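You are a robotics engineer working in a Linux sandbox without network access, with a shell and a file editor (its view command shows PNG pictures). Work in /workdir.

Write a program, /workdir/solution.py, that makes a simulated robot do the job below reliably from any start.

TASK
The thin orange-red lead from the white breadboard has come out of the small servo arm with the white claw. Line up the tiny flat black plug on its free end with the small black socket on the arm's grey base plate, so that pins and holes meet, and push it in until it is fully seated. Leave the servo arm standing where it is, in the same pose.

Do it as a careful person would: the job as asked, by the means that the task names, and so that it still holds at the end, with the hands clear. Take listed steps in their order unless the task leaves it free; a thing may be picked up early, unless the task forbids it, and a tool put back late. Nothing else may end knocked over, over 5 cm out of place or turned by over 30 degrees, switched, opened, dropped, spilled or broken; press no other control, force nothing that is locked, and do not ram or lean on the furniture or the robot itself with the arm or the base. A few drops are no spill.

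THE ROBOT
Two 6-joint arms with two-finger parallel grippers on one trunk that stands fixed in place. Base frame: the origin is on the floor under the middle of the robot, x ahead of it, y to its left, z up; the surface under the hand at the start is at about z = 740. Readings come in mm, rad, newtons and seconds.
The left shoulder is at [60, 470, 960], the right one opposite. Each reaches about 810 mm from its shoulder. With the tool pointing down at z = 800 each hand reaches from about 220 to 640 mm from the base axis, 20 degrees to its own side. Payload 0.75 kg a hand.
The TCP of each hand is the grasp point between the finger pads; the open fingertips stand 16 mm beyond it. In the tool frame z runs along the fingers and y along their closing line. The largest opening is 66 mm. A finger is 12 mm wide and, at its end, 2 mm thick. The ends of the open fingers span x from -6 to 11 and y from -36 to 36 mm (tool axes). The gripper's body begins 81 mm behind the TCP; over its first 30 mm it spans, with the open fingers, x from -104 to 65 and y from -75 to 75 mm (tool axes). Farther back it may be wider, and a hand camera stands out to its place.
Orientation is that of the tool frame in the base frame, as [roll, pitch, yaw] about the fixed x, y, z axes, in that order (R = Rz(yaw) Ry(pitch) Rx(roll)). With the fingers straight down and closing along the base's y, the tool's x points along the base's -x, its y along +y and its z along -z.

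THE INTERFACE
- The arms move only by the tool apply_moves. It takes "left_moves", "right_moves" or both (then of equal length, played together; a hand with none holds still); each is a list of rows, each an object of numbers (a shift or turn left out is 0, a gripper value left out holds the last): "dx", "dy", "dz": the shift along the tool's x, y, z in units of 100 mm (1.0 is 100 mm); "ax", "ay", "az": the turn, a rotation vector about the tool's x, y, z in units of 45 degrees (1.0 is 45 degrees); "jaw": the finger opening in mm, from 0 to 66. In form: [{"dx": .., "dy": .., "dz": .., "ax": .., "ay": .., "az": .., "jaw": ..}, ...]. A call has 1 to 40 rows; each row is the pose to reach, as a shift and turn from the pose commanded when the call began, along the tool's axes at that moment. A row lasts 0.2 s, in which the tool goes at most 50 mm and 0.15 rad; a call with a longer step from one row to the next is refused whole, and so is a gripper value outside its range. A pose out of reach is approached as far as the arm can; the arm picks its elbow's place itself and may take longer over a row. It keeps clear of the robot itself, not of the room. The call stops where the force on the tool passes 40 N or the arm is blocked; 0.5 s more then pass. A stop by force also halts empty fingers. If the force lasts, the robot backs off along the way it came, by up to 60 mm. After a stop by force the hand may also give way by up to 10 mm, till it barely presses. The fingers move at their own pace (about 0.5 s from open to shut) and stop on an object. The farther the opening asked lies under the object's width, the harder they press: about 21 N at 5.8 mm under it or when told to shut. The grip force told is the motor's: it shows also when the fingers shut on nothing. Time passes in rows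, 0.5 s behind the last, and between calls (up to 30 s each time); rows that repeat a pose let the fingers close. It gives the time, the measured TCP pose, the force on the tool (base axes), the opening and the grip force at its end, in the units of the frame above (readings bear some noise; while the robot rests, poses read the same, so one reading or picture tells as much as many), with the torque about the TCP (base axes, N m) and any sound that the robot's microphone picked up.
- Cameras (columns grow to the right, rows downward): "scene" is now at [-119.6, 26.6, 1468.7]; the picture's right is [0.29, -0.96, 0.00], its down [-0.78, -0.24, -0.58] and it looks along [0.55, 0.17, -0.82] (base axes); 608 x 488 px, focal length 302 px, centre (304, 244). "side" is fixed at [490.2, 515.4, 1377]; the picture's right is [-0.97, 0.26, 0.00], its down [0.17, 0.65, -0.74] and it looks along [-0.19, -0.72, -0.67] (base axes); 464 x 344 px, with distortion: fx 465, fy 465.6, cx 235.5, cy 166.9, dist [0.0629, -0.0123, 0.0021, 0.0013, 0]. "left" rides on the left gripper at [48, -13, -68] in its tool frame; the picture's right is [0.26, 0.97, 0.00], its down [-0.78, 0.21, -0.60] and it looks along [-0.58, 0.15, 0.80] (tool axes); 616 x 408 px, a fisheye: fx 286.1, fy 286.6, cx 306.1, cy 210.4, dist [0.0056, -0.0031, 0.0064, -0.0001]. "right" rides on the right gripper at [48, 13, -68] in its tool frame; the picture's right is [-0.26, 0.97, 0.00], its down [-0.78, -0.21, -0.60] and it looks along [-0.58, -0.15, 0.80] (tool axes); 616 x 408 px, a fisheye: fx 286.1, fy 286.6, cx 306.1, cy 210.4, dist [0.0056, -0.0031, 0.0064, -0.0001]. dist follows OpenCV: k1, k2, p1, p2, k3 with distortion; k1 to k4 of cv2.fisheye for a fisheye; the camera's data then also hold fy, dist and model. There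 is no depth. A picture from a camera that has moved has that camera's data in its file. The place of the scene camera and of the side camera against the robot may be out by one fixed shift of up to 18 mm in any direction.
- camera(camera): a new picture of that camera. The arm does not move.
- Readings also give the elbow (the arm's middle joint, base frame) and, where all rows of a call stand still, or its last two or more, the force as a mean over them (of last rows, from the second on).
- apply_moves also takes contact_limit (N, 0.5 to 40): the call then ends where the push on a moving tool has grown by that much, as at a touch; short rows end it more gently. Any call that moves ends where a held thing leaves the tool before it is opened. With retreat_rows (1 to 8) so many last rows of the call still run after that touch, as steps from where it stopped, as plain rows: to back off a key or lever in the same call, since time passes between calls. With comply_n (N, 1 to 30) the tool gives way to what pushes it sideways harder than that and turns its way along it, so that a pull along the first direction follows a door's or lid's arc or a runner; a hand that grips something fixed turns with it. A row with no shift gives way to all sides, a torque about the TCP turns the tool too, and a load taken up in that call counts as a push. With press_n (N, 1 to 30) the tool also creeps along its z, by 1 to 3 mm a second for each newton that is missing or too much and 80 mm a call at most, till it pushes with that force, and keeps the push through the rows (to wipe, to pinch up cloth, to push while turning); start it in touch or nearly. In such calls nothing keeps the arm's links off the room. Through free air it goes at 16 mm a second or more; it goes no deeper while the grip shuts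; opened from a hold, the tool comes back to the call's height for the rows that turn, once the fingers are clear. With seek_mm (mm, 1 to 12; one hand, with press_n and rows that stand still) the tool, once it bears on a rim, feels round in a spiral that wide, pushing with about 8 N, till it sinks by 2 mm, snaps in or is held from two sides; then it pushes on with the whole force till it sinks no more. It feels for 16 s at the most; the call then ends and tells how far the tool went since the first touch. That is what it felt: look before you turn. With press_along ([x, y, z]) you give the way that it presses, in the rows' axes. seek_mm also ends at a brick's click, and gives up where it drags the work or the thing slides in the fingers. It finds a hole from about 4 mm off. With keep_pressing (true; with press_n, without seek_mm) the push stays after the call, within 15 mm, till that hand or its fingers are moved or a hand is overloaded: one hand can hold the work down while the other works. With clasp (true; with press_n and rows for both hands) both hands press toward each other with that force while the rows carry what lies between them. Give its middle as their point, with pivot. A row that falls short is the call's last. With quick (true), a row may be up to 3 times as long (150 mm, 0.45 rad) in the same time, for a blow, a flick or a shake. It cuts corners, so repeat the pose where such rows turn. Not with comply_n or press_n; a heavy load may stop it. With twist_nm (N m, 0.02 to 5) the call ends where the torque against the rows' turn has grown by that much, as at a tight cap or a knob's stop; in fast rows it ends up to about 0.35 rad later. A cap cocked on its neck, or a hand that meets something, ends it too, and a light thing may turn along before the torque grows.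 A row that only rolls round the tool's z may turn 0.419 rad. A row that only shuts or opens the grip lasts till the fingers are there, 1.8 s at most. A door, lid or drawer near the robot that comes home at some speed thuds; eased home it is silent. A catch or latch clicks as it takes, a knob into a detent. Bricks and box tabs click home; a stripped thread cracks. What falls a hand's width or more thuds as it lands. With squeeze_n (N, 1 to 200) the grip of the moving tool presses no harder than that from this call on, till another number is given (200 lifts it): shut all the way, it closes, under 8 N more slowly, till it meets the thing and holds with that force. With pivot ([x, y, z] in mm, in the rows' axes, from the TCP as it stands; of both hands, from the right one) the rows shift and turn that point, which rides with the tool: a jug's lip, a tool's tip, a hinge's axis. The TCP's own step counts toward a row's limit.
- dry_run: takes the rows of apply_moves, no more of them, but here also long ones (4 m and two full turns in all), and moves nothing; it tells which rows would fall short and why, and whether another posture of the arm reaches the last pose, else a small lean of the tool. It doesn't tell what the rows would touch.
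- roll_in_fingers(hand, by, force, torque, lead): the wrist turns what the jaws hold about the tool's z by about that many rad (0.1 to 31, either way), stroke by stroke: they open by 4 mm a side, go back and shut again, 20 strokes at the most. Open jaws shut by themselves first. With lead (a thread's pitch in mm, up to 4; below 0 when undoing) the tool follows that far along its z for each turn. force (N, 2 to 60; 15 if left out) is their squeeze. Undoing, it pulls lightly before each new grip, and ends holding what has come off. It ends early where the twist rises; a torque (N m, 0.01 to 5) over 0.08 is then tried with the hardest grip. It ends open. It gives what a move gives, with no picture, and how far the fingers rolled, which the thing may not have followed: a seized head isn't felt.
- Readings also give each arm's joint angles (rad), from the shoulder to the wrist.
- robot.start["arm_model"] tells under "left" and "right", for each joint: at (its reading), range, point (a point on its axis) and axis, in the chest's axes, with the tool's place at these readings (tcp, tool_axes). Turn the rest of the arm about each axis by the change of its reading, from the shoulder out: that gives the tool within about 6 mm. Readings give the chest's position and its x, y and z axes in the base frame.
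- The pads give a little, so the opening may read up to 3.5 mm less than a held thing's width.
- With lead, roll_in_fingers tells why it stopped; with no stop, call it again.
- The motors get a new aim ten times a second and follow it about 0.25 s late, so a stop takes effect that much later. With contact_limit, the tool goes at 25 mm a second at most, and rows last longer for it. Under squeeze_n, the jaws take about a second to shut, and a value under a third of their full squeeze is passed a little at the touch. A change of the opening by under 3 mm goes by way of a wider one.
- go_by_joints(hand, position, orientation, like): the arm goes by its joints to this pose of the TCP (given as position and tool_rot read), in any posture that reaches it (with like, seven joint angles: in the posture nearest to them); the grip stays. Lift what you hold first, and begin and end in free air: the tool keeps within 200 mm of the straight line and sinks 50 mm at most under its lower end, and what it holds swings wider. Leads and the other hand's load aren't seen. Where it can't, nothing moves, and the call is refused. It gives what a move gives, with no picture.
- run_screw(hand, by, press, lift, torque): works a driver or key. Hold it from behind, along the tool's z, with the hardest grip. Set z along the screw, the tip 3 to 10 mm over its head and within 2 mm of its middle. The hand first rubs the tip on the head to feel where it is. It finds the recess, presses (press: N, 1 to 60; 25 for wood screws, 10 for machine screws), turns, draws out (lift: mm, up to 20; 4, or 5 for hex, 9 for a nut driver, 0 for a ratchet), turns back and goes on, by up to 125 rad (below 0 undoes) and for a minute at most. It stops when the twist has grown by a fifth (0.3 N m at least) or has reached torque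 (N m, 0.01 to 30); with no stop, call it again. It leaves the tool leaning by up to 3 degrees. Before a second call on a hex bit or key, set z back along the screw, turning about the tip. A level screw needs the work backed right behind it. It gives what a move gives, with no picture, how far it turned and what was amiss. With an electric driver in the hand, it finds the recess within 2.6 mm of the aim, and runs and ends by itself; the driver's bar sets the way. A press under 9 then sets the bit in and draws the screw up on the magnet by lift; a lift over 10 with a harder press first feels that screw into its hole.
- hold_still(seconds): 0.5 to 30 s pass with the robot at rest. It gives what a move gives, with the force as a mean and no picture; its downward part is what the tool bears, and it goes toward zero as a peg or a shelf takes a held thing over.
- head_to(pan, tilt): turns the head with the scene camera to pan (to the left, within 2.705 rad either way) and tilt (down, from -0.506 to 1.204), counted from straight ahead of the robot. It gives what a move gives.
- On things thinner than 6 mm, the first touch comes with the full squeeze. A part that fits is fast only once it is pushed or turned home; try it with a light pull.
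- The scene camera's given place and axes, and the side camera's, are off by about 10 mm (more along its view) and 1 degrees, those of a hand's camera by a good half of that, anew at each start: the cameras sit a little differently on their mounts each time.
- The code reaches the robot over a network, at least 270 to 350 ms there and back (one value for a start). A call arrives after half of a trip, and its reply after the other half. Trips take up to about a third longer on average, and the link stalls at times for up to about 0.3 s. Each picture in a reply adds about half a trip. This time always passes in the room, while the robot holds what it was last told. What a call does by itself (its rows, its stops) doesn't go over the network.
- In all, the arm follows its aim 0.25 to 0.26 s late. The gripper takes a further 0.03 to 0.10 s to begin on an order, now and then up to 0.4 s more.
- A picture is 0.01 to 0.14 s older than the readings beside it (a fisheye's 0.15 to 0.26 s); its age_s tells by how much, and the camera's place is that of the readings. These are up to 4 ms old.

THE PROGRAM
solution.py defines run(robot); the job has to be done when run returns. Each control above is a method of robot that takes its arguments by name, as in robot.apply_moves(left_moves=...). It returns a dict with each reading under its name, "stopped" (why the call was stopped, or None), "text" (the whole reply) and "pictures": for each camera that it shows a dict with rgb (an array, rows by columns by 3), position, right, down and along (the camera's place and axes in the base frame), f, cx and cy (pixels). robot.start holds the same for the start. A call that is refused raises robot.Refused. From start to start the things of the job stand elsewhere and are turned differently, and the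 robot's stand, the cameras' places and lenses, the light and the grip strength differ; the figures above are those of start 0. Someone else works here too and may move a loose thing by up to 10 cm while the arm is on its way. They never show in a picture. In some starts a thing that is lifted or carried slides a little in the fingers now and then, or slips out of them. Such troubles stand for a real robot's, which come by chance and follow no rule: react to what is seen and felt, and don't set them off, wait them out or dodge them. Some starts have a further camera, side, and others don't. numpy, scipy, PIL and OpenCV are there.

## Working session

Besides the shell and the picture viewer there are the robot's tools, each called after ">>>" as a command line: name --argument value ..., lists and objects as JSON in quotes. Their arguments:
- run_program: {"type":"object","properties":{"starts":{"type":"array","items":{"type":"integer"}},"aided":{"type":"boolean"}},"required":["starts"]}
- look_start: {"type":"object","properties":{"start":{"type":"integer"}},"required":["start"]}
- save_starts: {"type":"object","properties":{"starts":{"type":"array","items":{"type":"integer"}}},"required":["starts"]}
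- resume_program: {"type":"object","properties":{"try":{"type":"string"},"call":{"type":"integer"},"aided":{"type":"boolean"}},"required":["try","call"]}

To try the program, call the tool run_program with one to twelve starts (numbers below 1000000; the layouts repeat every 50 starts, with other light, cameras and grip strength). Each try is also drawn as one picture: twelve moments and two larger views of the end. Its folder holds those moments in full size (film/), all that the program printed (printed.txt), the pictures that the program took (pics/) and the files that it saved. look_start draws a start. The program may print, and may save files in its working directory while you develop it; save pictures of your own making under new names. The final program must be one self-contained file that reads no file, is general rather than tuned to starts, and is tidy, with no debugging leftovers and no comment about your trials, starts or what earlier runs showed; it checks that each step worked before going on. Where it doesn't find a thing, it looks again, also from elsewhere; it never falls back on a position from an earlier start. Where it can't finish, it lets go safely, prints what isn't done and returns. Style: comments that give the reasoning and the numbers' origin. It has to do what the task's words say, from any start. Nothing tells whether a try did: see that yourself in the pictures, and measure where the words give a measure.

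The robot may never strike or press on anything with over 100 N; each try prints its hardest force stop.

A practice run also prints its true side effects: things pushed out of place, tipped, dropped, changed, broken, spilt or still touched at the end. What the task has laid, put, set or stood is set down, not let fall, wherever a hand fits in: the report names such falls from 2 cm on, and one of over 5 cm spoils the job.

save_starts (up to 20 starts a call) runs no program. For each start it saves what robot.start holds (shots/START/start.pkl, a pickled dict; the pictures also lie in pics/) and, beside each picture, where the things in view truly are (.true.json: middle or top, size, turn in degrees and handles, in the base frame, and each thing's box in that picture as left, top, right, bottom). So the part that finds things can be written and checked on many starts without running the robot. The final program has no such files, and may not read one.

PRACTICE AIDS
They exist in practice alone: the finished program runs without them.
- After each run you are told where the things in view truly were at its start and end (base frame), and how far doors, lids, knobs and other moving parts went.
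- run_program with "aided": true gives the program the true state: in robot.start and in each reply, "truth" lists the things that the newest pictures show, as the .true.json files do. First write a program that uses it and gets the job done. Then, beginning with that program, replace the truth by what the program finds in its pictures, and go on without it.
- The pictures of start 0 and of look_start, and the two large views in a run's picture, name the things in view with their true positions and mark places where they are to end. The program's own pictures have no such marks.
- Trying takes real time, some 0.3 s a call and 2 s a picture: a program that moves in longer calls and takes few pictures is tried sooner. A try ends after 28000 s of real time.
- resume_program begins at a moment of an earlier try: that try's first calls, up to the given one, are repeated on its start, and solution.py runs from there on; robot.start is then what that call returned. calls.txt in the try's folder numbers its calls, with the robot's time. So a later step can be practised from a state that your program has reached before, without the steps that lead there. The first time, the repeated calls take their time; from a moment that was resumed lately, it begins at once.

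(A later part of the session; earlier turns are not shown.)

```bash
cd /workdir/dev; ls; ls src; wc -l src/*; cat mk.sh; cat src/80_grips.py
```

```text
a_.py
ba.py
base0.py
cal.py
cal2.pkl
cal2.py
cal3.py
d.py
dbg.py
dyn.py
e1.py
e2.py
e3.py
ed.py
ev.py
fing.py
fing2.py
jit.py
lib.py
mk.sh
mkset.py
mkset2.py
mont.py
offer.py
offer2_80.py
old_90_job.py
reach.py
rigfit.py
rigfit2.py
seat.py
shapes.py
src
src_036
src_039
src_043
src_045
src_049
src_050
src_058
src_059
src_060
src_old
strip.py
t.py
t1.py
t_ctl.py
t_dep.py
t_dr2.py
t_drags.py
t_edge.py
t_far.py
t_fit.py
t_ins.py
t_l45.py
t_l7.py
t_map.py
t_off.py
t_pick.py
t_plan.py
t_plug.py
t_pull.py
t_pull2.py
t_route.py
t_route2.py
t_s1.py
t_s2.py
t_s3.py
t_s4.py
t_s5.py
t_s6.py
t_sc.py
t_stop.py
t_sv.py
t_swing.py
t_swing2.py
t_trace.py
t_v.py
top.py
util.py
v1.py
v2.py
vp.py
x0.py
x1.py
x2.py
x3.py
x4.py
x5.py
x6.py
x7.py
x8.py
x9.py
y1.py
y10.py
y11.py
y12.py
y13.py
y14.py
y2.py
y3.py
y4.py
y5.py
y6.py
y7.py
y8.py
y9.py
00_head.py
10_geom.py
20_view.py
30_rig.py
40_plug.py
50_arm.py
60_bench.py
70_survey.py
80_grips.py
90_job.py
   13 src/00_head.py
  136 src/10_geom.py
  235 src/20_view.py
   73 src/30_rig.py
  169 src/40_plug.py
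  208 src/50_arm.py
  128 src/60_bench.py
  254 src/70_survey.py
  227 src/80_grips.py
  338 src/90_job.py
 1781 total
#!/bin/sh
# mk.sh: dev build;  mk.sh final: without the debugging lines
cd /workdir/dev
if [ "$1" = final ]; then cat src/*.py | grep -v 'DBG' > ../solution.py; else cat src/*.py dbg.py $1 > ../solution.py; fi
python -m py_compile ../solution.py && wc -l ../solution.py


# ---------------------------------------------------------------- choosing a grip
# Each cost is the square of a risk over the amount at which it begins to matter, so a
# grip that costs under 1 is easy and one that costs over 3 is doubtful.

# The seated plug in the servo arm's axes. It also goes in back to front, but its pins meet,
# and the display lights, only with its gold side toward the servo and its lead arching away.
SEAT = pose([-52.0, 21.0, 22.0])
# It still goes in 3 degrees off upright and 6 degrees turned, which helps an arm at full reach.
LEEWAY = np.radians([(x, y, z) for x, y in ((0, 0), (-3, 0), (3, 0), (0, -3), (0, 3)) for z in (0, -6, 6)])
FLAT, EDGEWISE = 3.0, 12.0      # the plug's width between the fingers
STAND_OFF = pose([0, 0, -55])   # at a lean of 45 degrees this lifts the tips over the lead
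TAUT = 460.0                    # from the disc's middle to the plug, with the lead straight
SQUEEZED_OUT = [-3.6, 0, 2.7]   # mm along the tool's axes for each rad that closing fingers swing the plug
TURNS = np.radians([0, -25, 25, -50, 50])  # of a hand that draws the lead along

Grip = collections.namedtuple("Grip", "cost arm tool opening held width", defaults=[None] * 5)
Drag = collections.namedtuple("Drag", "cost arm start end shift", defaults=[None] * 4)


def tilted(held, angle):
    """The held plug, turned about the fingers' closing line through the middle of its foot."""
    foot = apply(held, [0, 0, -6])
    return pose(foot, about(Y, angle)) @ pose(-foot) @ held


def lifts_above(tools, floor):
    """How far each tool pose has to rise for the corners of the fingertips to clear the floor."""
    return np.maximum(floor - apply(tools, FINGER_BLADE[:4])[..., 2].min(axis=1), 0)


def within_blade(points):
    """How far points in tool axes lie inside the outline of FINGER_BLADE, seen along the closing line."""
    x, back = points[..., 0], FINGERTIP[2] - points[..., 2]
    return np.min([back, x + 1.6 + 0.365 * back, 8.2 + 0.2 * back - x], axis=0)


def shove_cost(tools, openings, width, lead):
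    """The cost of the fingers shoving the lead aside on their way in, which tips the plug."""
    points = apply(inv(tools), lead[2:])
    x, y, z = np.moveaxis(points, -1, 0)
    back, half = FINGERTIP[2] - z, np.reshape(openings, (-1, 1)) / 2
    # The wedge that a finger sweeps as it comes in and shuts.
    depth = np.min([within_blade(points), np.abs(y) - np.minimum(half, width / 2 + 0.1 * back),
                    half + 2.3 + 0.42 * back - np.abs(y)], axis=0)
    # The lead slides off the wedge's sides, but its blunt end carries the lead along.
    off_end = np.maximum(np.abs(x - FINGERTIP[0]) - 5, np.abs(np.abs(y) - half - 1) - 1)
    shove = np.maximum(np.maximum(depth + 2, back * np.clip(1 - off_end / 3, 0, 1)), 0)
    lever = 6 + LEAD_STEP * np.arange(2, len(lead))
    return 5 * np.tanh(((shove / lever).max(axis=1) / 0.15) ** 2 / 5)  # at worst it takes another look


class Planner(Survey):
    """Picks grips that suit both the place where the plug lies and the socket."""

    def __init__(self, link):
        super().__init__(link)
        self.seen = []   # the plug and its lead, each time they were found
        self.tried = []  # grips that have not led to a seated plug
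        self.drags = []  # drags that have been tried

    def effort(self, arm, tools, opening, least):
        """The cost of each tool pose; inf where it is out of reach or leaves less room than least."""
        cost = arm.strain(arm.joints_for(tools))
        able = np.isfinite(cost)
        gap = self.clearance(tools[able], np.broadcast_to(opening, able.shape)[able])
        cost[able] += np.where(gap < least, np.inf, (np.maximum(least + 8 - gap, 0) / 6) ** 2)
        return cost

    def seating(self, arm, held, width, least=0.5):
        """For each hold, its cost at the socket and how the plug is best set there."""
        seats = SEAT @ pose([0, 0, -6], Rotation.from_rotvec(LEEWAY).as_matrix()) @ pose([0, 0, 6])
        costs = self.effort(arm, self.rig @ seats @ inv(held)[:, None], width + 4, least) + length(LEEWAY / [0.04, 0.04, 0.15]) ** 2
        seats = seats[costs.argmin(axis=1)]
        # It is good to have room to rock the plug.
        rocked = [self.effort(arm, self.rig @ seats @ inv(tilted(held, angle)), width, 0.5) for angle in (-0.12, 0.12)]
        return 0.6 * costs.min(axis=1) + 0.2 * np.minimum(rocked, 4).sum(axis=0), seats

    def winding_cost(self, arm, plug, lead, tools, held):
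        """The cost of twisting the lead between pick and socket, and of winding it round a finger.

        A wound lead is 25 mm shorter, and if it is taut the opening finger pulls the plug out.
        """
        seat, anchor = self.rig @ SEAT, self.controller[:3, 3]
        seated = seat @ inv(held)
        # The wrist cannot roll past its limits, so the joints decide which way round the hand turns.
        rolls = [arm.side * (q[:, 0] - q[:, 5] - q[:, 3] * np.cos(q[:, 4])) for q in map(arm.joints_for, (tools, seated))]
        turn = rolls[1] - rolls[0]
        turn += wrapped(bearing(seat[:3, 0]) - bearing(plug[:3, 0]) - turn)
        course = np.vstack([-plug[:3, 0], lead[4:] - plug[:3, 3], anchor - plug[:3, 3], anchor - seat[:3, 3]])
        curl = wrapped(np.diff(bearing(course))).sum() - turn
        # The lead passes over fingers that lean well, and catches only where it curls round to them.
        wrists = -inv(held)[:, :3, 2]
        ahead = (np.sign(curl) * bearing(-wrists) - 0.8) % (2 * np.pi)
        leaning = np.clip((length(wrists[:, :2]) - 0.2 - 0.4 * np.maximum(-wrists[:, 0], 0)) / 0.2, 0, 1)
        wound = np.clip(np.abs(curl) - ahead, 0, 1) * leaning + np.clip(np.abs(curl) - 1, 0, 1) * (1 - leaning)
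        taut = np.clip((length(anchor - seat[:3, 3]) - TAUT + 50) / 50, 0, 2)
        return (np.maximum(np.abs(curl) - 2.2, 0) / 1.6) ** 2 + wound * (0.3 + 2.5 * taut)

    def ways_to_hold(self, arm, width, lead):
        """Costs, tool poses, openings and holds that fit the socket; lead and tools in the plug's axes."""
        flat = width == FLAT
        # Friction holds the plug edgewise up to 30 degrees askew; beyond that it flips flat.
        heading, skew, lean, slide, rise = combinations(
            np.radians([90, 270] if flat else [0, 180]), np.radians([0] if flat else np.arange(-21, 22, 7)),
            np.radians(np.arange(-36, 57, 4)), (-2.5, 0, 2.5) if flat else [0], (0, 2) if flat else [0])
        # The tips cover the plug's middle, and their lower corner stays 3 mm above its foot.
        tips = np.c_[slide if flat else 2 * np.sin(lean), 0 * lean, np.maximum(-1.5, 6 * np.abs(np.sin(lean)) - 3) + rise]
        held = inv(pose(axes=about(Z, heading + skew)) @ pose(tips, pointing_down(0, lean)) @ pose(-FINGERTIP))
        cost = self.seating(arm, held, width)[0] + (rise / 3) ** 2 + (skew / 0.27) ** 2
        # The camera needs a corner that stands out, and cannot tell a tilt face on or end on.
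        cost += flat * ((slide - 2) / 4) ** 2 + unit(apply(inv(held), arm.mount[:3, 3])) ** [4, 0, 20] @ [0.4, 0, 0.5]
        # Fingers that shut on the flat faces swing the plug into line, so they may come at it askew.
        # Its foot's edge stays level as it swings, and it slides off the pads by SQUEEZED_OUT.
        k, tip, turn, room = combinations(np.flatnonzero(cost < 8), *[np.radians(np.arange(-45, 46, 15) if flat else [0])] * 2,
                                          (8, 16) if flat else (8, 16, 28))
        k, tip, turn, room = (part[np.hypot(tip, turn) < 0.8] for part in (k, tip, turn, room))
        tools = pose(axes=about(Z, turn) @ about(Y, tip)) @ inv(held)[k] @ pose(np.outer(np.hypot(tip, turn), SQUEEZED_OUT))
        openings = np.abs(tools[:, :3, 1]) @ (PLUG[1] - PLUG[0]) + room
        cost = cost[k] + (np.hypot(tip, turn) / 0.55) ** 2 + (room / 50) ** 2 + shove_cost(tools, openings, width, lead)
        good = cost < 9
        return cost[good], tools[good], openings[good], held[k][good]

    def plan_grip(self, plug, lead):
        best, floor = Grip(np.inf), apply(plug, PLUG_SKIN)[:, 2].min()
        for arm, width in itertools.product(self.arms, (EDGEWISE, FLAT)):
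            cost, tools, openings, held = self.ways_to_hold(arm, width, apply(inv(plug), lead))
            # Where the plug has fallen over, the bench keeps the tips from covering as much of it.
            # They make up for some of that by going nearer to its foot.
            lifts = lifts_above(plug @ tools, floor)
            shifts = np.outer(lifts, [*-0.3 * plug[:2, 2], 1])
            tools, held = shifted(plug @ tools, shifts), held @ pose(-shifts @ plug[:3, :3])
            covered = np.clip(0.5 + within_blade(apply(held, PLUG_SKIN)) / 2, 0, 1).mean(axis=1)
            cost += (np.maximum(0.35 - covered, 0) / 0.1) ** 2 + (lifts / 5) ** 2 + self.winding_cost(arm, plug, lead, tools, held)
            cost += sum(apart(inv(held), inv(old.held)) < 30 for old in self.tried if old.arm is arm)
            cost, k = self.cheapest_pick(arm, cost, tools, openings, best.cost, 600)
            if cost < best.cost:
                # Tips that are to touch the bench aim 2 mm into it, which presses with about 1 N.
                best = Grip(cost, arm, shifted(tools[k], [0, 0, -min(lifts[k], 2)]), openings[k], held[k], width)
        return best

    def cheapest_pick(self, arm, costs, tools, openings, bound, count):
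        """The least cost, with the effort of getting there added, and its index.

        Of those that may stay under bound it tries count, mostly from among the cheapest.
        """
        at_least = costs + arm.strain(arm.joints_for(tools))
        if not (at_least < bound).any():
            return np.inf, None
        k = np.argsort(at_least)[np.unique(np.geomspace(1, (at_least < bound).sum(), count).astype(int)) - 1]
        costs = costs[k] + self.effort(arm, np.array([tools[k], tools[k] @ STAND_OFF]), openings[k], 7.0).max(axis=0)
        return costs.min(), k[costs.argmin()]

    @property
    def farthest(self):
        """How far from the breadboard the plug may be taken: no farther than the lead or the job calls for."""
        return max(TAUT - 20, length((self.rig @ SEAT - self.controller)[:3, 3]))

    def spots_for(self, plug, lead, now):
        """Where the lead, at rest as lead and lying as now, may be drawn to.

        Gives the shift to each spot and, for each of TURNS, the cost of going on from there.
        """
        anchor, handle = self.controller[:3, 3], min(13, len(lead) - 1, len(now) - 1)
        out, gone = lead[0] - anchor, now[0] - lead[0]
        swing, pull = combinations(np.arange(-0.9, 0.91, 0.1), np.arange(-50, max(self.farthest - length(out), 1), 25))
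        spots = anchor + about(Z, swing) @ out * (1 + np.outer(pull / length(out), [1, 1, 0]))
        swing, pull, spots = (part[self.off_plate(spots) > 25] for part in (swing, pull, spots))
        # The plug turns along with half of the swing; what else it has turned so far is taken to go on.
        turned = bearing(now[handle] - now[0]) - bearing(lead[handle] - lead[0])
        extra = wrapped(turned - 0.5 * wrapped(bearing(out + gone) - bearing(out)))
        heading = 0.5 * swing + extra * np.clip((spots - lead[0]) @ gone / (gone @ gone + 400), 0, 1.2)
        moves = pose(spots, about(Z, heading)) @ pose(-lead[0])
        scatter = np.arange(-2, 3) * 0.35
        outcomes = moves[:, None] @ pose(lead[handle], about(Z, scatter)) @ pose(-lead[handle])
        cost = np.full(outcomes.shape[:2], 15.0)
        for arm, width in itertools.product(self.arms, (EDGEWISE, FLAT)):
            costs, tools, openings, held = self.ways_to_hold(arm, width, apply(inv(plug), lead))
            for at in np.ndindex(cost.shape if len(costs) else 0):
                there = outcomes[at] @ plug
                wound = costs + self.winding_cost(arm, there, apply(outcomes[at], lead), there @ tools, held)
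                cost[at] = min(cost[at], self.cheapest_pick(arm, wound, there @ tools, openings, cost[at], 10)[0])
        # The lead swings round the breadboard more readily than it straightens or curls.
        cost += ((swing / 0.9) ** 2 + (pull / 110) ** 2)[:, None]
        # It keeps half of the hand's turn, give or take 20 degrees.
        odds = np.exp(-((scatter[:, None] - 0.5 * TURNS) / 0.4) ** 2)
        odds /= odds.sum(axis=0)
        # From a poor spot the way leads on by a further drag.
        onward = ((cost @ odds).min(axis=1) + 3 + length(spots[:, None] - spots) / 40).min(axis=1)
        return (apply(moves, lead[handle]) - now[handle]) * [1, 1, 0], np.minimum(cost, onward[:, None]) @ odds

    def at_rest(self):
        """How plug and lead will lie after a drag: as last seen, unless the plug had only just fallen."""
        ups = np.array([plug[2, :3] for plug, _ in self.seen])
        return self.seen[np.flatnonzero(np.tril(ups @ ups.T, -1).max(axis=1) > 0.9).max(initial=0)]

    def plan_drag(self, lead):
        """The best way to take hold of the lead and draw the plug to a better spot."""
        best = Drag(np.inf)
        at_rest = self.at_rest() if self.seen else (pose(lead[0], about(Z, bearing(lead[0] - lead[8]))), lead)
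        k, heading, lean, roll = combinations(np.arange(6, len(lead) - 2, 2), np.radians([-30, 0, 30, 150, 180, 210]),
                                              np.radians(np.arange(-30, 61, 15)), (0, -0.4, 0.4))
        axes = pointing_down(heading + bearing(lead[k + 2] - lead[k - 2]), lean) @ about(X, roll)
        tools = pose(lead[k], axes) @ pose([0, 0, 5] - FINGERTIP)
        tools = shifted(tools, np.outer(lifts_above(tools, TABLE - 0.5), [0, 0, 1]))
        # 50 mm from the plug the lead stands clear of the bench and still steers the plug.
        base = 2 * shove_cost(tools, 16.0, 0.0, lead[:24]) + ((k - 13) / 10) ** 2 + 2 * (k < 10) + (roll / 0.25) ** 2 + 2 * (lean > 0.8)
        base[(roll != 0) & (lead[k, 2] < TABLE + 10)] = np.inf  # the lower finger would meet the bench
        shifts, onward = self.spots_for(*at_rest, lead)
        # A drag has risks of its own: an arch that runs along the plug's faces readily rolls over.
        onward += 1.2 + 2 * unit(apply(inv(at_rest[0]), at_rest[1][:14])[-1, :2])[1] ** 2 + 0.8 * TURNS ** 2
        onward[length(shifts)[:, None] + 30 * np.abs(TURNS) < 25] = np.inf  # it would spring back
        onward += sum(2.0 * (length(shifts - old.shift) < 50)[:, None] for old in self.drags)
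        for arm in self.arms:
            start = base + self.effort(arm, np.array([tools, tools @ STAND_OFF]), 16, 9.0).max(axis=0)
            n = np.flatnonzero(np.isfinite(start))
            for spot, turn in zip(*np.unravel_index(np.argsort(onward, axis=None), onward.shape)):
                if onward[spot, turn] + start.min() / 3 < best.cost:
                    places = lead[k[n]] + shifts[spot]
                    ends = pose(places, about(Z, TURNS[turn])) @ shifted(tools[n], -lead[k[n]])
                    towed = np.maximum(length(places - self.controller[:3, 3]) + LEAD_STEP * k[n] - self.farthest - 10, 0)
                    cost, m = self.cheapest_pick(arm, start[n] + (towed / 12) ** 2 + np.where(towed > 40, np.inf, 0),
                                                 ends, np.full(len(n), 16), 3 * (best.cost - onward[spot, turn]), 20)
                    if onward[spot, turn] + cost / 3 < best.cost:
                        best = Drag(onward[spot, turn] + cost / 3, arm, tools[n[m]], ends[m], shifts[spot])
        return best
```

```bash
cd /workdir/dev; cat src/90_job.py
```

```text
# ---------------------------------------------------------------- the job

HOVER = 10.0  # above the seat; the lead's arch then still passes under the boom
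ABOVE = pose([-6, 0, HOVER])  # a little away from the servo, as the hand arrives some millimetres off
SLACK = 12.0
ATTEMPTS, PATIENCE = 16, 1800.0  # seconds; an attempt takes about 100


class Job(Planner):
    def __init__(self, link):
        super().__init__(link)
        self.expected = None  # where the plug was left
        self.working = None   # the arm whose hand is down among the things
        self.put_down = None  # the tool pose at which that hand, if shut, can let go

    def attempt(self):
        """One go at the job, from wherever the plug lies; tells whether it ended seated."""
        if self.rig_has_moved():
            self.survey()
        plug, lead = self.find_plug(self.expected)
        self.expected, grip = lead[0], Grip(np.inf)
        if plug is not None:
            self.seen.append((plug, lead))
            grip = self.plan_grip(plug, lead)
        drag = self.plan_drag(lead) if grip.cost > 2.5 else Drag(np.inf)
        # Each drag that did not help counts against the next.
        if drag.cost + len(self.drags) < grip.cost:
            self.drag(drag, lead)
            return False
        if np.isinf(grip.cost):
            self.rig_pixels = None  # the next attempt surveys the bench anew
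            raise Failed("neither hand can get at the plug or its lead")
        self.tried.append(grip)
        self.plug_in(grip, self.pick(grip, plug))
        seated = grip.arm.tool
        self.let_go()
        if not self.link.snapped:
            raise Failed("the plug came out again when it was let go")
        if not self.display_lit():
            self.unplug(grip, seated)
            raise Failed("the display stays dark, so the pins have not met")
        return True

    def stand_off(self, arm, tool, opening):
        self.park(self.other(arm))
        self.travel(arm, tool @ STAND_OFF, opening)
        arm.creep(tool @ STAND_OFF)
        self.check_rig()
        self.working = arm

    def check_rig(self):
        if self.rig_has_moved():
            raise Failed("the servo arm has been moved")

    def close_on(self, arm, tool):
        for back in (12, 5, 2, 0, -0.5):  # friction stops the hand a little short
            arm.creep(tool @ pose([0, 0, -back]))
        self.put_down = tool
        arm.grip(0, 5)

    def drag(self, drag, lead):
        """Draws the lead along the bench; the plug trails and stands up again by itself."""
        arm = drag.arm
        self.drags.append(drag)
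        self.stand_off(arm, drag.start, 16)
        arm.creep(drag.start @ pose([0, 0, -35]))
        self.close_on(arm, self.aim_at_lead(arm, drag.start, lead))
        self.carry(arm, drag.end)
        self.put_down = drag.end
        # The lead is too thin to show in the opening, but the camera sees it leave the fingers.
        view = arm.look()
        seam = view.silhouette(arm.tool, boxes([5, -7, 0, 13, 7, 18]))
        DBG('lead', arm.opening, float(view.orange[seam].max()))
        if view.orange[seam].max() < 0.3:
            raise Failed("the lead has not come along")
        self.expected = self.expected + drag.shift

    def aim_at_lead(self, arm, tool, lead):
        """Corrects the tool pose by where the lead shows from just behind it."""
        view, near = arm.look(), lead[length(lead - apply(tool, FINGERTIP)) < 40]
        shifts = np.stack(combinations(np.arange(-6, 7), np.arange(-12, 13), [0]), axis=1) @ tool[:3, :3].T
        pixels = view.project(near + shifts[:, None])
        wire = np.minimum(2 * cv2.GaussianBlur(view.orange, (0, 0), 2), 1)
        share = sample(wire, pixels, mode="constant").sum(axis=1) / np.maximum(view.sees(pixels).sum(axis=1), 6)
        best = np.argmax(share - 0.01 * length(shifts))
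        DBG('aim', shifts[best] @ tool[:3, :3], float(share[best]))
        if share[best] < 0.4:
            raise Failed("the lead is not where it was seen")
        arm.creep(shifted(tool, shifts[best]) @ pose([0, 0, -25]))
        return shifted(tool, shifts[best])

    def carry(self, arm, goal):
        """Takes what the hand holds to goal, just clear of the bench, and sets it down."""
        arm.follow(arm.sweep(arm.tool, shifted(arm.tool, [0, 0, 5])))
        arm.follow(self.low_route(arm, shifted(goal, [0, 0, 5])))
        for _ in range(2):
            arm.creep(goal)

    def pick(self, grip, plug):
        """Takes the plug, looking at it again on the way in; gives its pose in the hand."""
        arm, approach = grip.arm, inv(plug) @ grip.tool
        self.stand_off(arm, grip.tool, grip.opening)
        x, found = np.zeros(6), False
        for back in (35, 20, 12):
            # Each picture is fitted alone: the play in the joints spoils so short a baseline.
            view = arm.look()
            sight = (view, lambda x: inv(view.frame) @ nudged(plug, x), plug_outline(view))
            slide = view.frame[:3, :3] @ best_slide(view, sight[1](x), sight[2])
            fit, _, share = fit_outlines([sight], [3, 3, 2, 0.03, 0.03, 0.03], (5, 4, 3, 2, 2), x + [*slide, 0, 0, 0])
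            (DBG if back == 12 else DBG2)('approach', fit[:3], np.degrees(fit[3:]), share)
            # From close by the lead may hide much of the plug; then the last good fit stands.
            if share > 0.5:
                x, found = fit, True
            elif not found or share < 0.25:
                raise Failed("the plug is not where it was seen")
            arm.creep(nudged(plug, x) @ approach @ pose([0, 0, -back]))
        self.close_on(arm, nudged(plug, x) @ approach)
        self.expected = None
        arm.follow(arm.sweep(arm.tool, self.put_down @ pose([0, 0, -20])))
        return self.sight_held(grip, grip.held)

    def sight_held(self, grip, held, proof=0.0):
        """The plug's pose in the hand, seen against the bright bench.

        It stays as held says unless a share of proof of its outline fits another one.
        """
        arm = grip.arm
        # The pads give by about a millimetre, and a plug that sits askew is wider.
        if not 0.85 * grip.width - 1 < arm.opening < grip.width + 2:
            raise Failed(f"the fingers are {arm.opening} mm apart, not on the plug as planned")
        view, sightline = arm.look(), about(Y, np.arctan2(*(held - arm.mount)[[0, 2], 3]))

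        def moved(x):
            return nudged(held, np.r_[sightline @ x[:3], x[3:]])

        sight = (view, lambda x: inv(arm.mount) @ moved(x), plug_outline(view))
        # Between the pads it can slide and pivot. Held edgewise it may also sit askew, but it is
        # seen face on, so blur changes its outline more than its distance or a pivot does.
        spread = [1.5, 0.3, 0.15, 0.04, 0.025, 0.04] if grip.width == EDGEWISE else [1.5, 0.2, 1.5, 0.02, 0.08, 0.02]
        fits = []
        for across, deep, angle in itertools.product((0, -3, 3), (0, -3, 3), (0, -0.3, 0.3)):
            x, _, share = fit_outlines([sight], spread, (6, 4, 3, 2, 2), [across, 0, deep, 0, angle, 0])
            # An outline that the near finger hides speaks neither for nor against a pose.
            shown = len(sight[2](sight[1](x))[0])
            fits.append((x, 0.5 + (share - 0.5) * shown / (shown + 4)))
        x, share = max(fits, key=lambda fit: fit[1] - 0.02 * length(fit[0] / spread))
        DBG('held', arm.opening, x[:3], np.degrees(x[3:]), share)
        if share < 0.4:
            raise Failed("the plug does not show between the fingers")
        return moved(x) if share > proof else held

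    def plug_in(self, grip, held):
        arm = grip.arm
        self.check_rig()
        # The plug may slide on the way, so look again where it last has a bright ground.
        path = np.array([arm.tool, *self.low_route(arm, self.rig @ ABOVE @ self.seat_for(grip, held) @ inv(held))])
        eyes, plugs = (apply(inv(self.rig) @ path, part[:3, 3]) for part in (arm.mount, held))
        bright = np.isinf(hits(eyes, unit(plugs - eyes), RIG, 12.0))
        way = path[:np.flatnonzero(bright).max(initial=0) + 1]
        for proof in (0.6, 0.0):
            arm.follow(way)
            held, opening = self.sight_held(grip, held, proof), arm.opening
            seat = self.seat_for(grip, held)
            above = self.rig @ ABOVE @ seat @ inv(held)
            self.gain_slack(arm, above)
            arm.follow(self.low_route(arm, above))
            arm.creep(above)
            if self.insert(grip, self.sight_socket(arm, held) @ seat, held, opening):
                return
            arm.creep(above)
            way = self.low_route(arm, way[-1])
        raise Failed("the plug does not go into the socket")

    def seat_for(self, grip, held):
        (cost,), (seat,) = self.seating(grip.arm, held[None], grip.width, -0.5)
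        if np.isinf(cost):
            raise Failed("held like this, the plug cannot be brought to the socket")
        DBG2('seat', cost, tw(inv(SEAT) @ seat))
        return seat

    def gain_slack(self, arm, above):
        """Where the lead barely reaches, draws it a little past the socket: taut, it pulls the plug out."""
        away = apply(above, FINGERTIP) - self.controller[:3, 3]
        if length(away) < TAUT - 40:
            return
        shifts = about(Z, np.arange(-1.2, 1.21, 0.2)) @ (SLACK * unit(away * [1, 1, 0]))
        gain = shifts @ unit(away) - self.effort(arm, shifted(above, shifts), arm.opening, 5.0)
        if gain.max() > 0:
            arm.follow(self.low_route(arm, shifted(above, shifts[np.argmax(gain)])))
            DBG('slack', float(gain.max()))

    def low_route(self, arm, goal):
        """A way for a hand that holds the plug or the lead: low, without stretching the lead
        and without winding it round the servo arm."""
        ends, anchor = apply(inv(self.rig) @ [arm.tool, goal], FINGERTIP), (inv(self.rig) @ self.controller)[:3, 3]

        def round_rig(points):
            return wrapped(bearing(points) - bearing(anchor))

        def allowed(tips):
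            tips = apply(inv(self.rig), tips)
            # Where the lead runs past the boom it has to stay under it.
            under = np.isfinite(hits(tips * [1, 1, 0] + [0, 0, 100], unit((anchor - tips) * [1, 1, 0]), TOWER, 30.0))
            return ((tips[:, 2] > ends[:, 2].min() - 2) & (tips[:, 2] < np.maximum(ends[:, 2].max() + 2, np.where(under, 40, 65)))
                    & (length(tips - anchor) < max(length(ends - anchor).max() + MARGIN, TAUT - 25))
                    & ((np.cos(round_rig(tips) - round_rig(ends).mean()) > -0.95) | (abs(round_rig(ends[1])) > 2))
                    & (box_distance(tips, FOOT) > min(12, box_distance(ends, FOOT).min() - 1)))
        return self.route(arm, goal, allowed)

    def sight_socket(self, arm, held):
        """The servo arm's pose as this hand sees it from here, which cancels the arm's errors."""
        view = arm.look()
        view.free[grown(view.silhouette(arm.tool @ held, [PLUG]), 6)] = 0
        pivot = SEAT[:3, 3]
        in_camera = inv(view.frame) @ self.rig @ pose(pivot)
        sight = (view, lambda x: in_camera @ from_twist(x) @ pose(-pivot), rig_outline(view))
        fits = [fit_outlines([sight], np.repeat([1.0, 0.005], 3), (7, 5, 3, 2, 2), np.r_[offset, 0, 0, 0])
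                for offset in np.vstack([np.zeros(3), 3 * sphere(8)])]
        x, _, share = max(fits, key=lambda fit: fit[2] - 0.01 * length(fit[0][:3]))
        DBG('socket', x[:3], np.degrees(x[3:]), share)
        if share < 0.3:
            self.rig_pixels = None
            raise Failed("the socket is not where it was seen")
        return view.frame @ sight[1](x)

    def insert(self, grip, seat, held, opening):
        """Lowers the plug into the socket and pushes it home; tells whether it snapped in.

        It goes in within about 2 mm and 4 degrees, so after a miss it is set down a little
        aside, and then rocked. A changed opening means that it has turned in the fingers.
        """
        arm, home = grip.arm, seat @ inv(held)
        along = unit(np.cross(home[:3, 1], [0, 0, 1]))
        lowering = [(z, 0, 0) for z in (8, 6, 4, 3, 2, 1, 0, -0.7)] + [(-1, 0, 2)] * 2
        rocking = [(-1, angle, 2) for angle in np.radians([-5, -10, -15, -7, 0, 5, 10, 15, 7, 0])]

        def feel(aside, steps):
            for z, angle, push in steps:
                if self.link.snapped or abs(arm.opening - opening) > 1.5:
                    break
                tool = shifted(seat @ inv(tilted(held, angle)), aside * along + [0, 0, z])
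                if np.isfinite(self.effort(arm, tool[None], grip.width, -1.5)[0]):
                    arm.creep(tool, push=push)
                    (DBG if self.link.snapped else DBG2)('ins', aside, z, round(np.degrees(angle)), tw(inv(seat) @ arm.tool @ held), arm.opening)

        feel(0, lowering)
        # A plug that bears on the socket too soon sits farther along the line of sight than it seemed.
        sight = seat[:3, 3] - apply(home, arm.mount[:3, 3])
        likely = (seat - arm.tool @ held)[2, 3] * np.clip(sight @ along / (abs(sight[2]) + 1), -1.5, 1.5)
        asides = sorted((0, -2.5, 2.5, -5, 5), key=lambda aside: abs(aside - likely))
        for aside in filter(None, asides):
            feel(aside, lowering[1:])
        for aside in asides[:3]:
            feel(aside, lowering[1:] + rocking)
        return self.link.snapped and self.push_home(arm)

    def push_home(self, arm):
        """Presses the plug right down; tells whether it stays in once the hand eases off.

        It snaps in up to 2 mm above its seat, and pops out again if the hand keeps it there.
        """
        for _ in range(3):
            for push in (4, 8, 8, 3):
                arm.creep(arm.tool, push=push)
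            arm.ease_off()
            if self.link.snapped:
                break
        return self.link.snapped

    def unplug(self, grip, seated):
        self.stand_off(grip.arm, seated, grip.width + 4)
        self.close_on(grip.arm, seated)
        self.put_down, self.expected = grip.tool, None
        grip.arm.creep(shifted(seated, [0, 0, HOVER]))

    def let_go(self):
        """Sets down what the hand holds, unless it is plugged in, and draws the fingers off it."""
        arm, put_down = self.working, self.put_down
        self.working = self.put_down = None
        if arm is None:
            return
        if put_down is not None and arm.holding and not self.link.snapped and apart(arm.tool, put_down) > 5:
            with reported():
                self.carry(arm, put_down)
        if self.expected is None:
            self.expected = np.r_[apply(arm.tool, FINGERTIP)[:2], TABLE + 10]
        start, opening = arm.tool, arm.opening
        if put_down is not None:
            arm.grip(opening + 5, 5)
            # The hand wavers by 2 mm as it rises, so the fingers open further. Where the servo
            # leaves one of them no room, the hand gives way to the other side.
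            aside = max(np.outer([0, -4, 4], [0, 1, 0]), key=lambda shift: min(self.clearance(start @ pose(shift), opening + 14), 6))
            arm.creep(start @ pose(0.4 * aside), opening + 9)
            start = start @ pose(aside)
            arm.creep(start, opening + 14)
        # Short steps at first give the lead time to slide off the fingers.
        way = start @ pose(np.outer([0.04, 0.08, 0.13, 0.19, 0.26, 0.34, 0.45, 0.6, 0.8, 1], STAND_OFF[:3, 3]))
        for tool in way[:7]:
            arm.creep(tool)
        arm.follow(way[7:])

    def display_lit(self):
        """Whether the display on the base plate shows its cyan text, some 200 square mm of it."""
        middle, views = apply(self.rig, RIG[1].mean(axis=0)), []
        arm = self.take_turn(middle)
        for _ in range(3):
            view = self.view_of(arm, middle, (200, 250, 300), views, small=True)
            views.append(view)
            red, green, blue = view.rgb[grown(view.silhouette(self.rig, RIG[1:2]), 8)].T
            cyan = (np.minimum(green, blue) > red + 40) & (green > 100)
            area = cyan.sum() * (length(middle - view.frame[:3, 3]) / view.focal[0]) ** 2
            DBG('cyan', float(area))
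            if area > 25:
                return True
        return False


def run(robot):
    job, lit = Job(Link(robot)), False
    for _ in range(ATTEMPTS):
        with reported():
            lit = job.attempt()
        with reported():
            job.let_go()
        if job.link.snapped or job.link.state["t"] > PATIENCE:
            break
    for arm in job.arms:
        with reported():
            job.park(arm)
    if not job.link.snapped:
        print("Not done: the plug is not in its socket.")
        return
    if not lit:
        print("Not sure: the plug is in its socket, but the display was not seen to light.")
    if job.farthest > TAUT + 30:
        print(f"The lead is some {job.farthest - TAUT:.0f} mm too short, so it will have drawn the breadboard along.")
```

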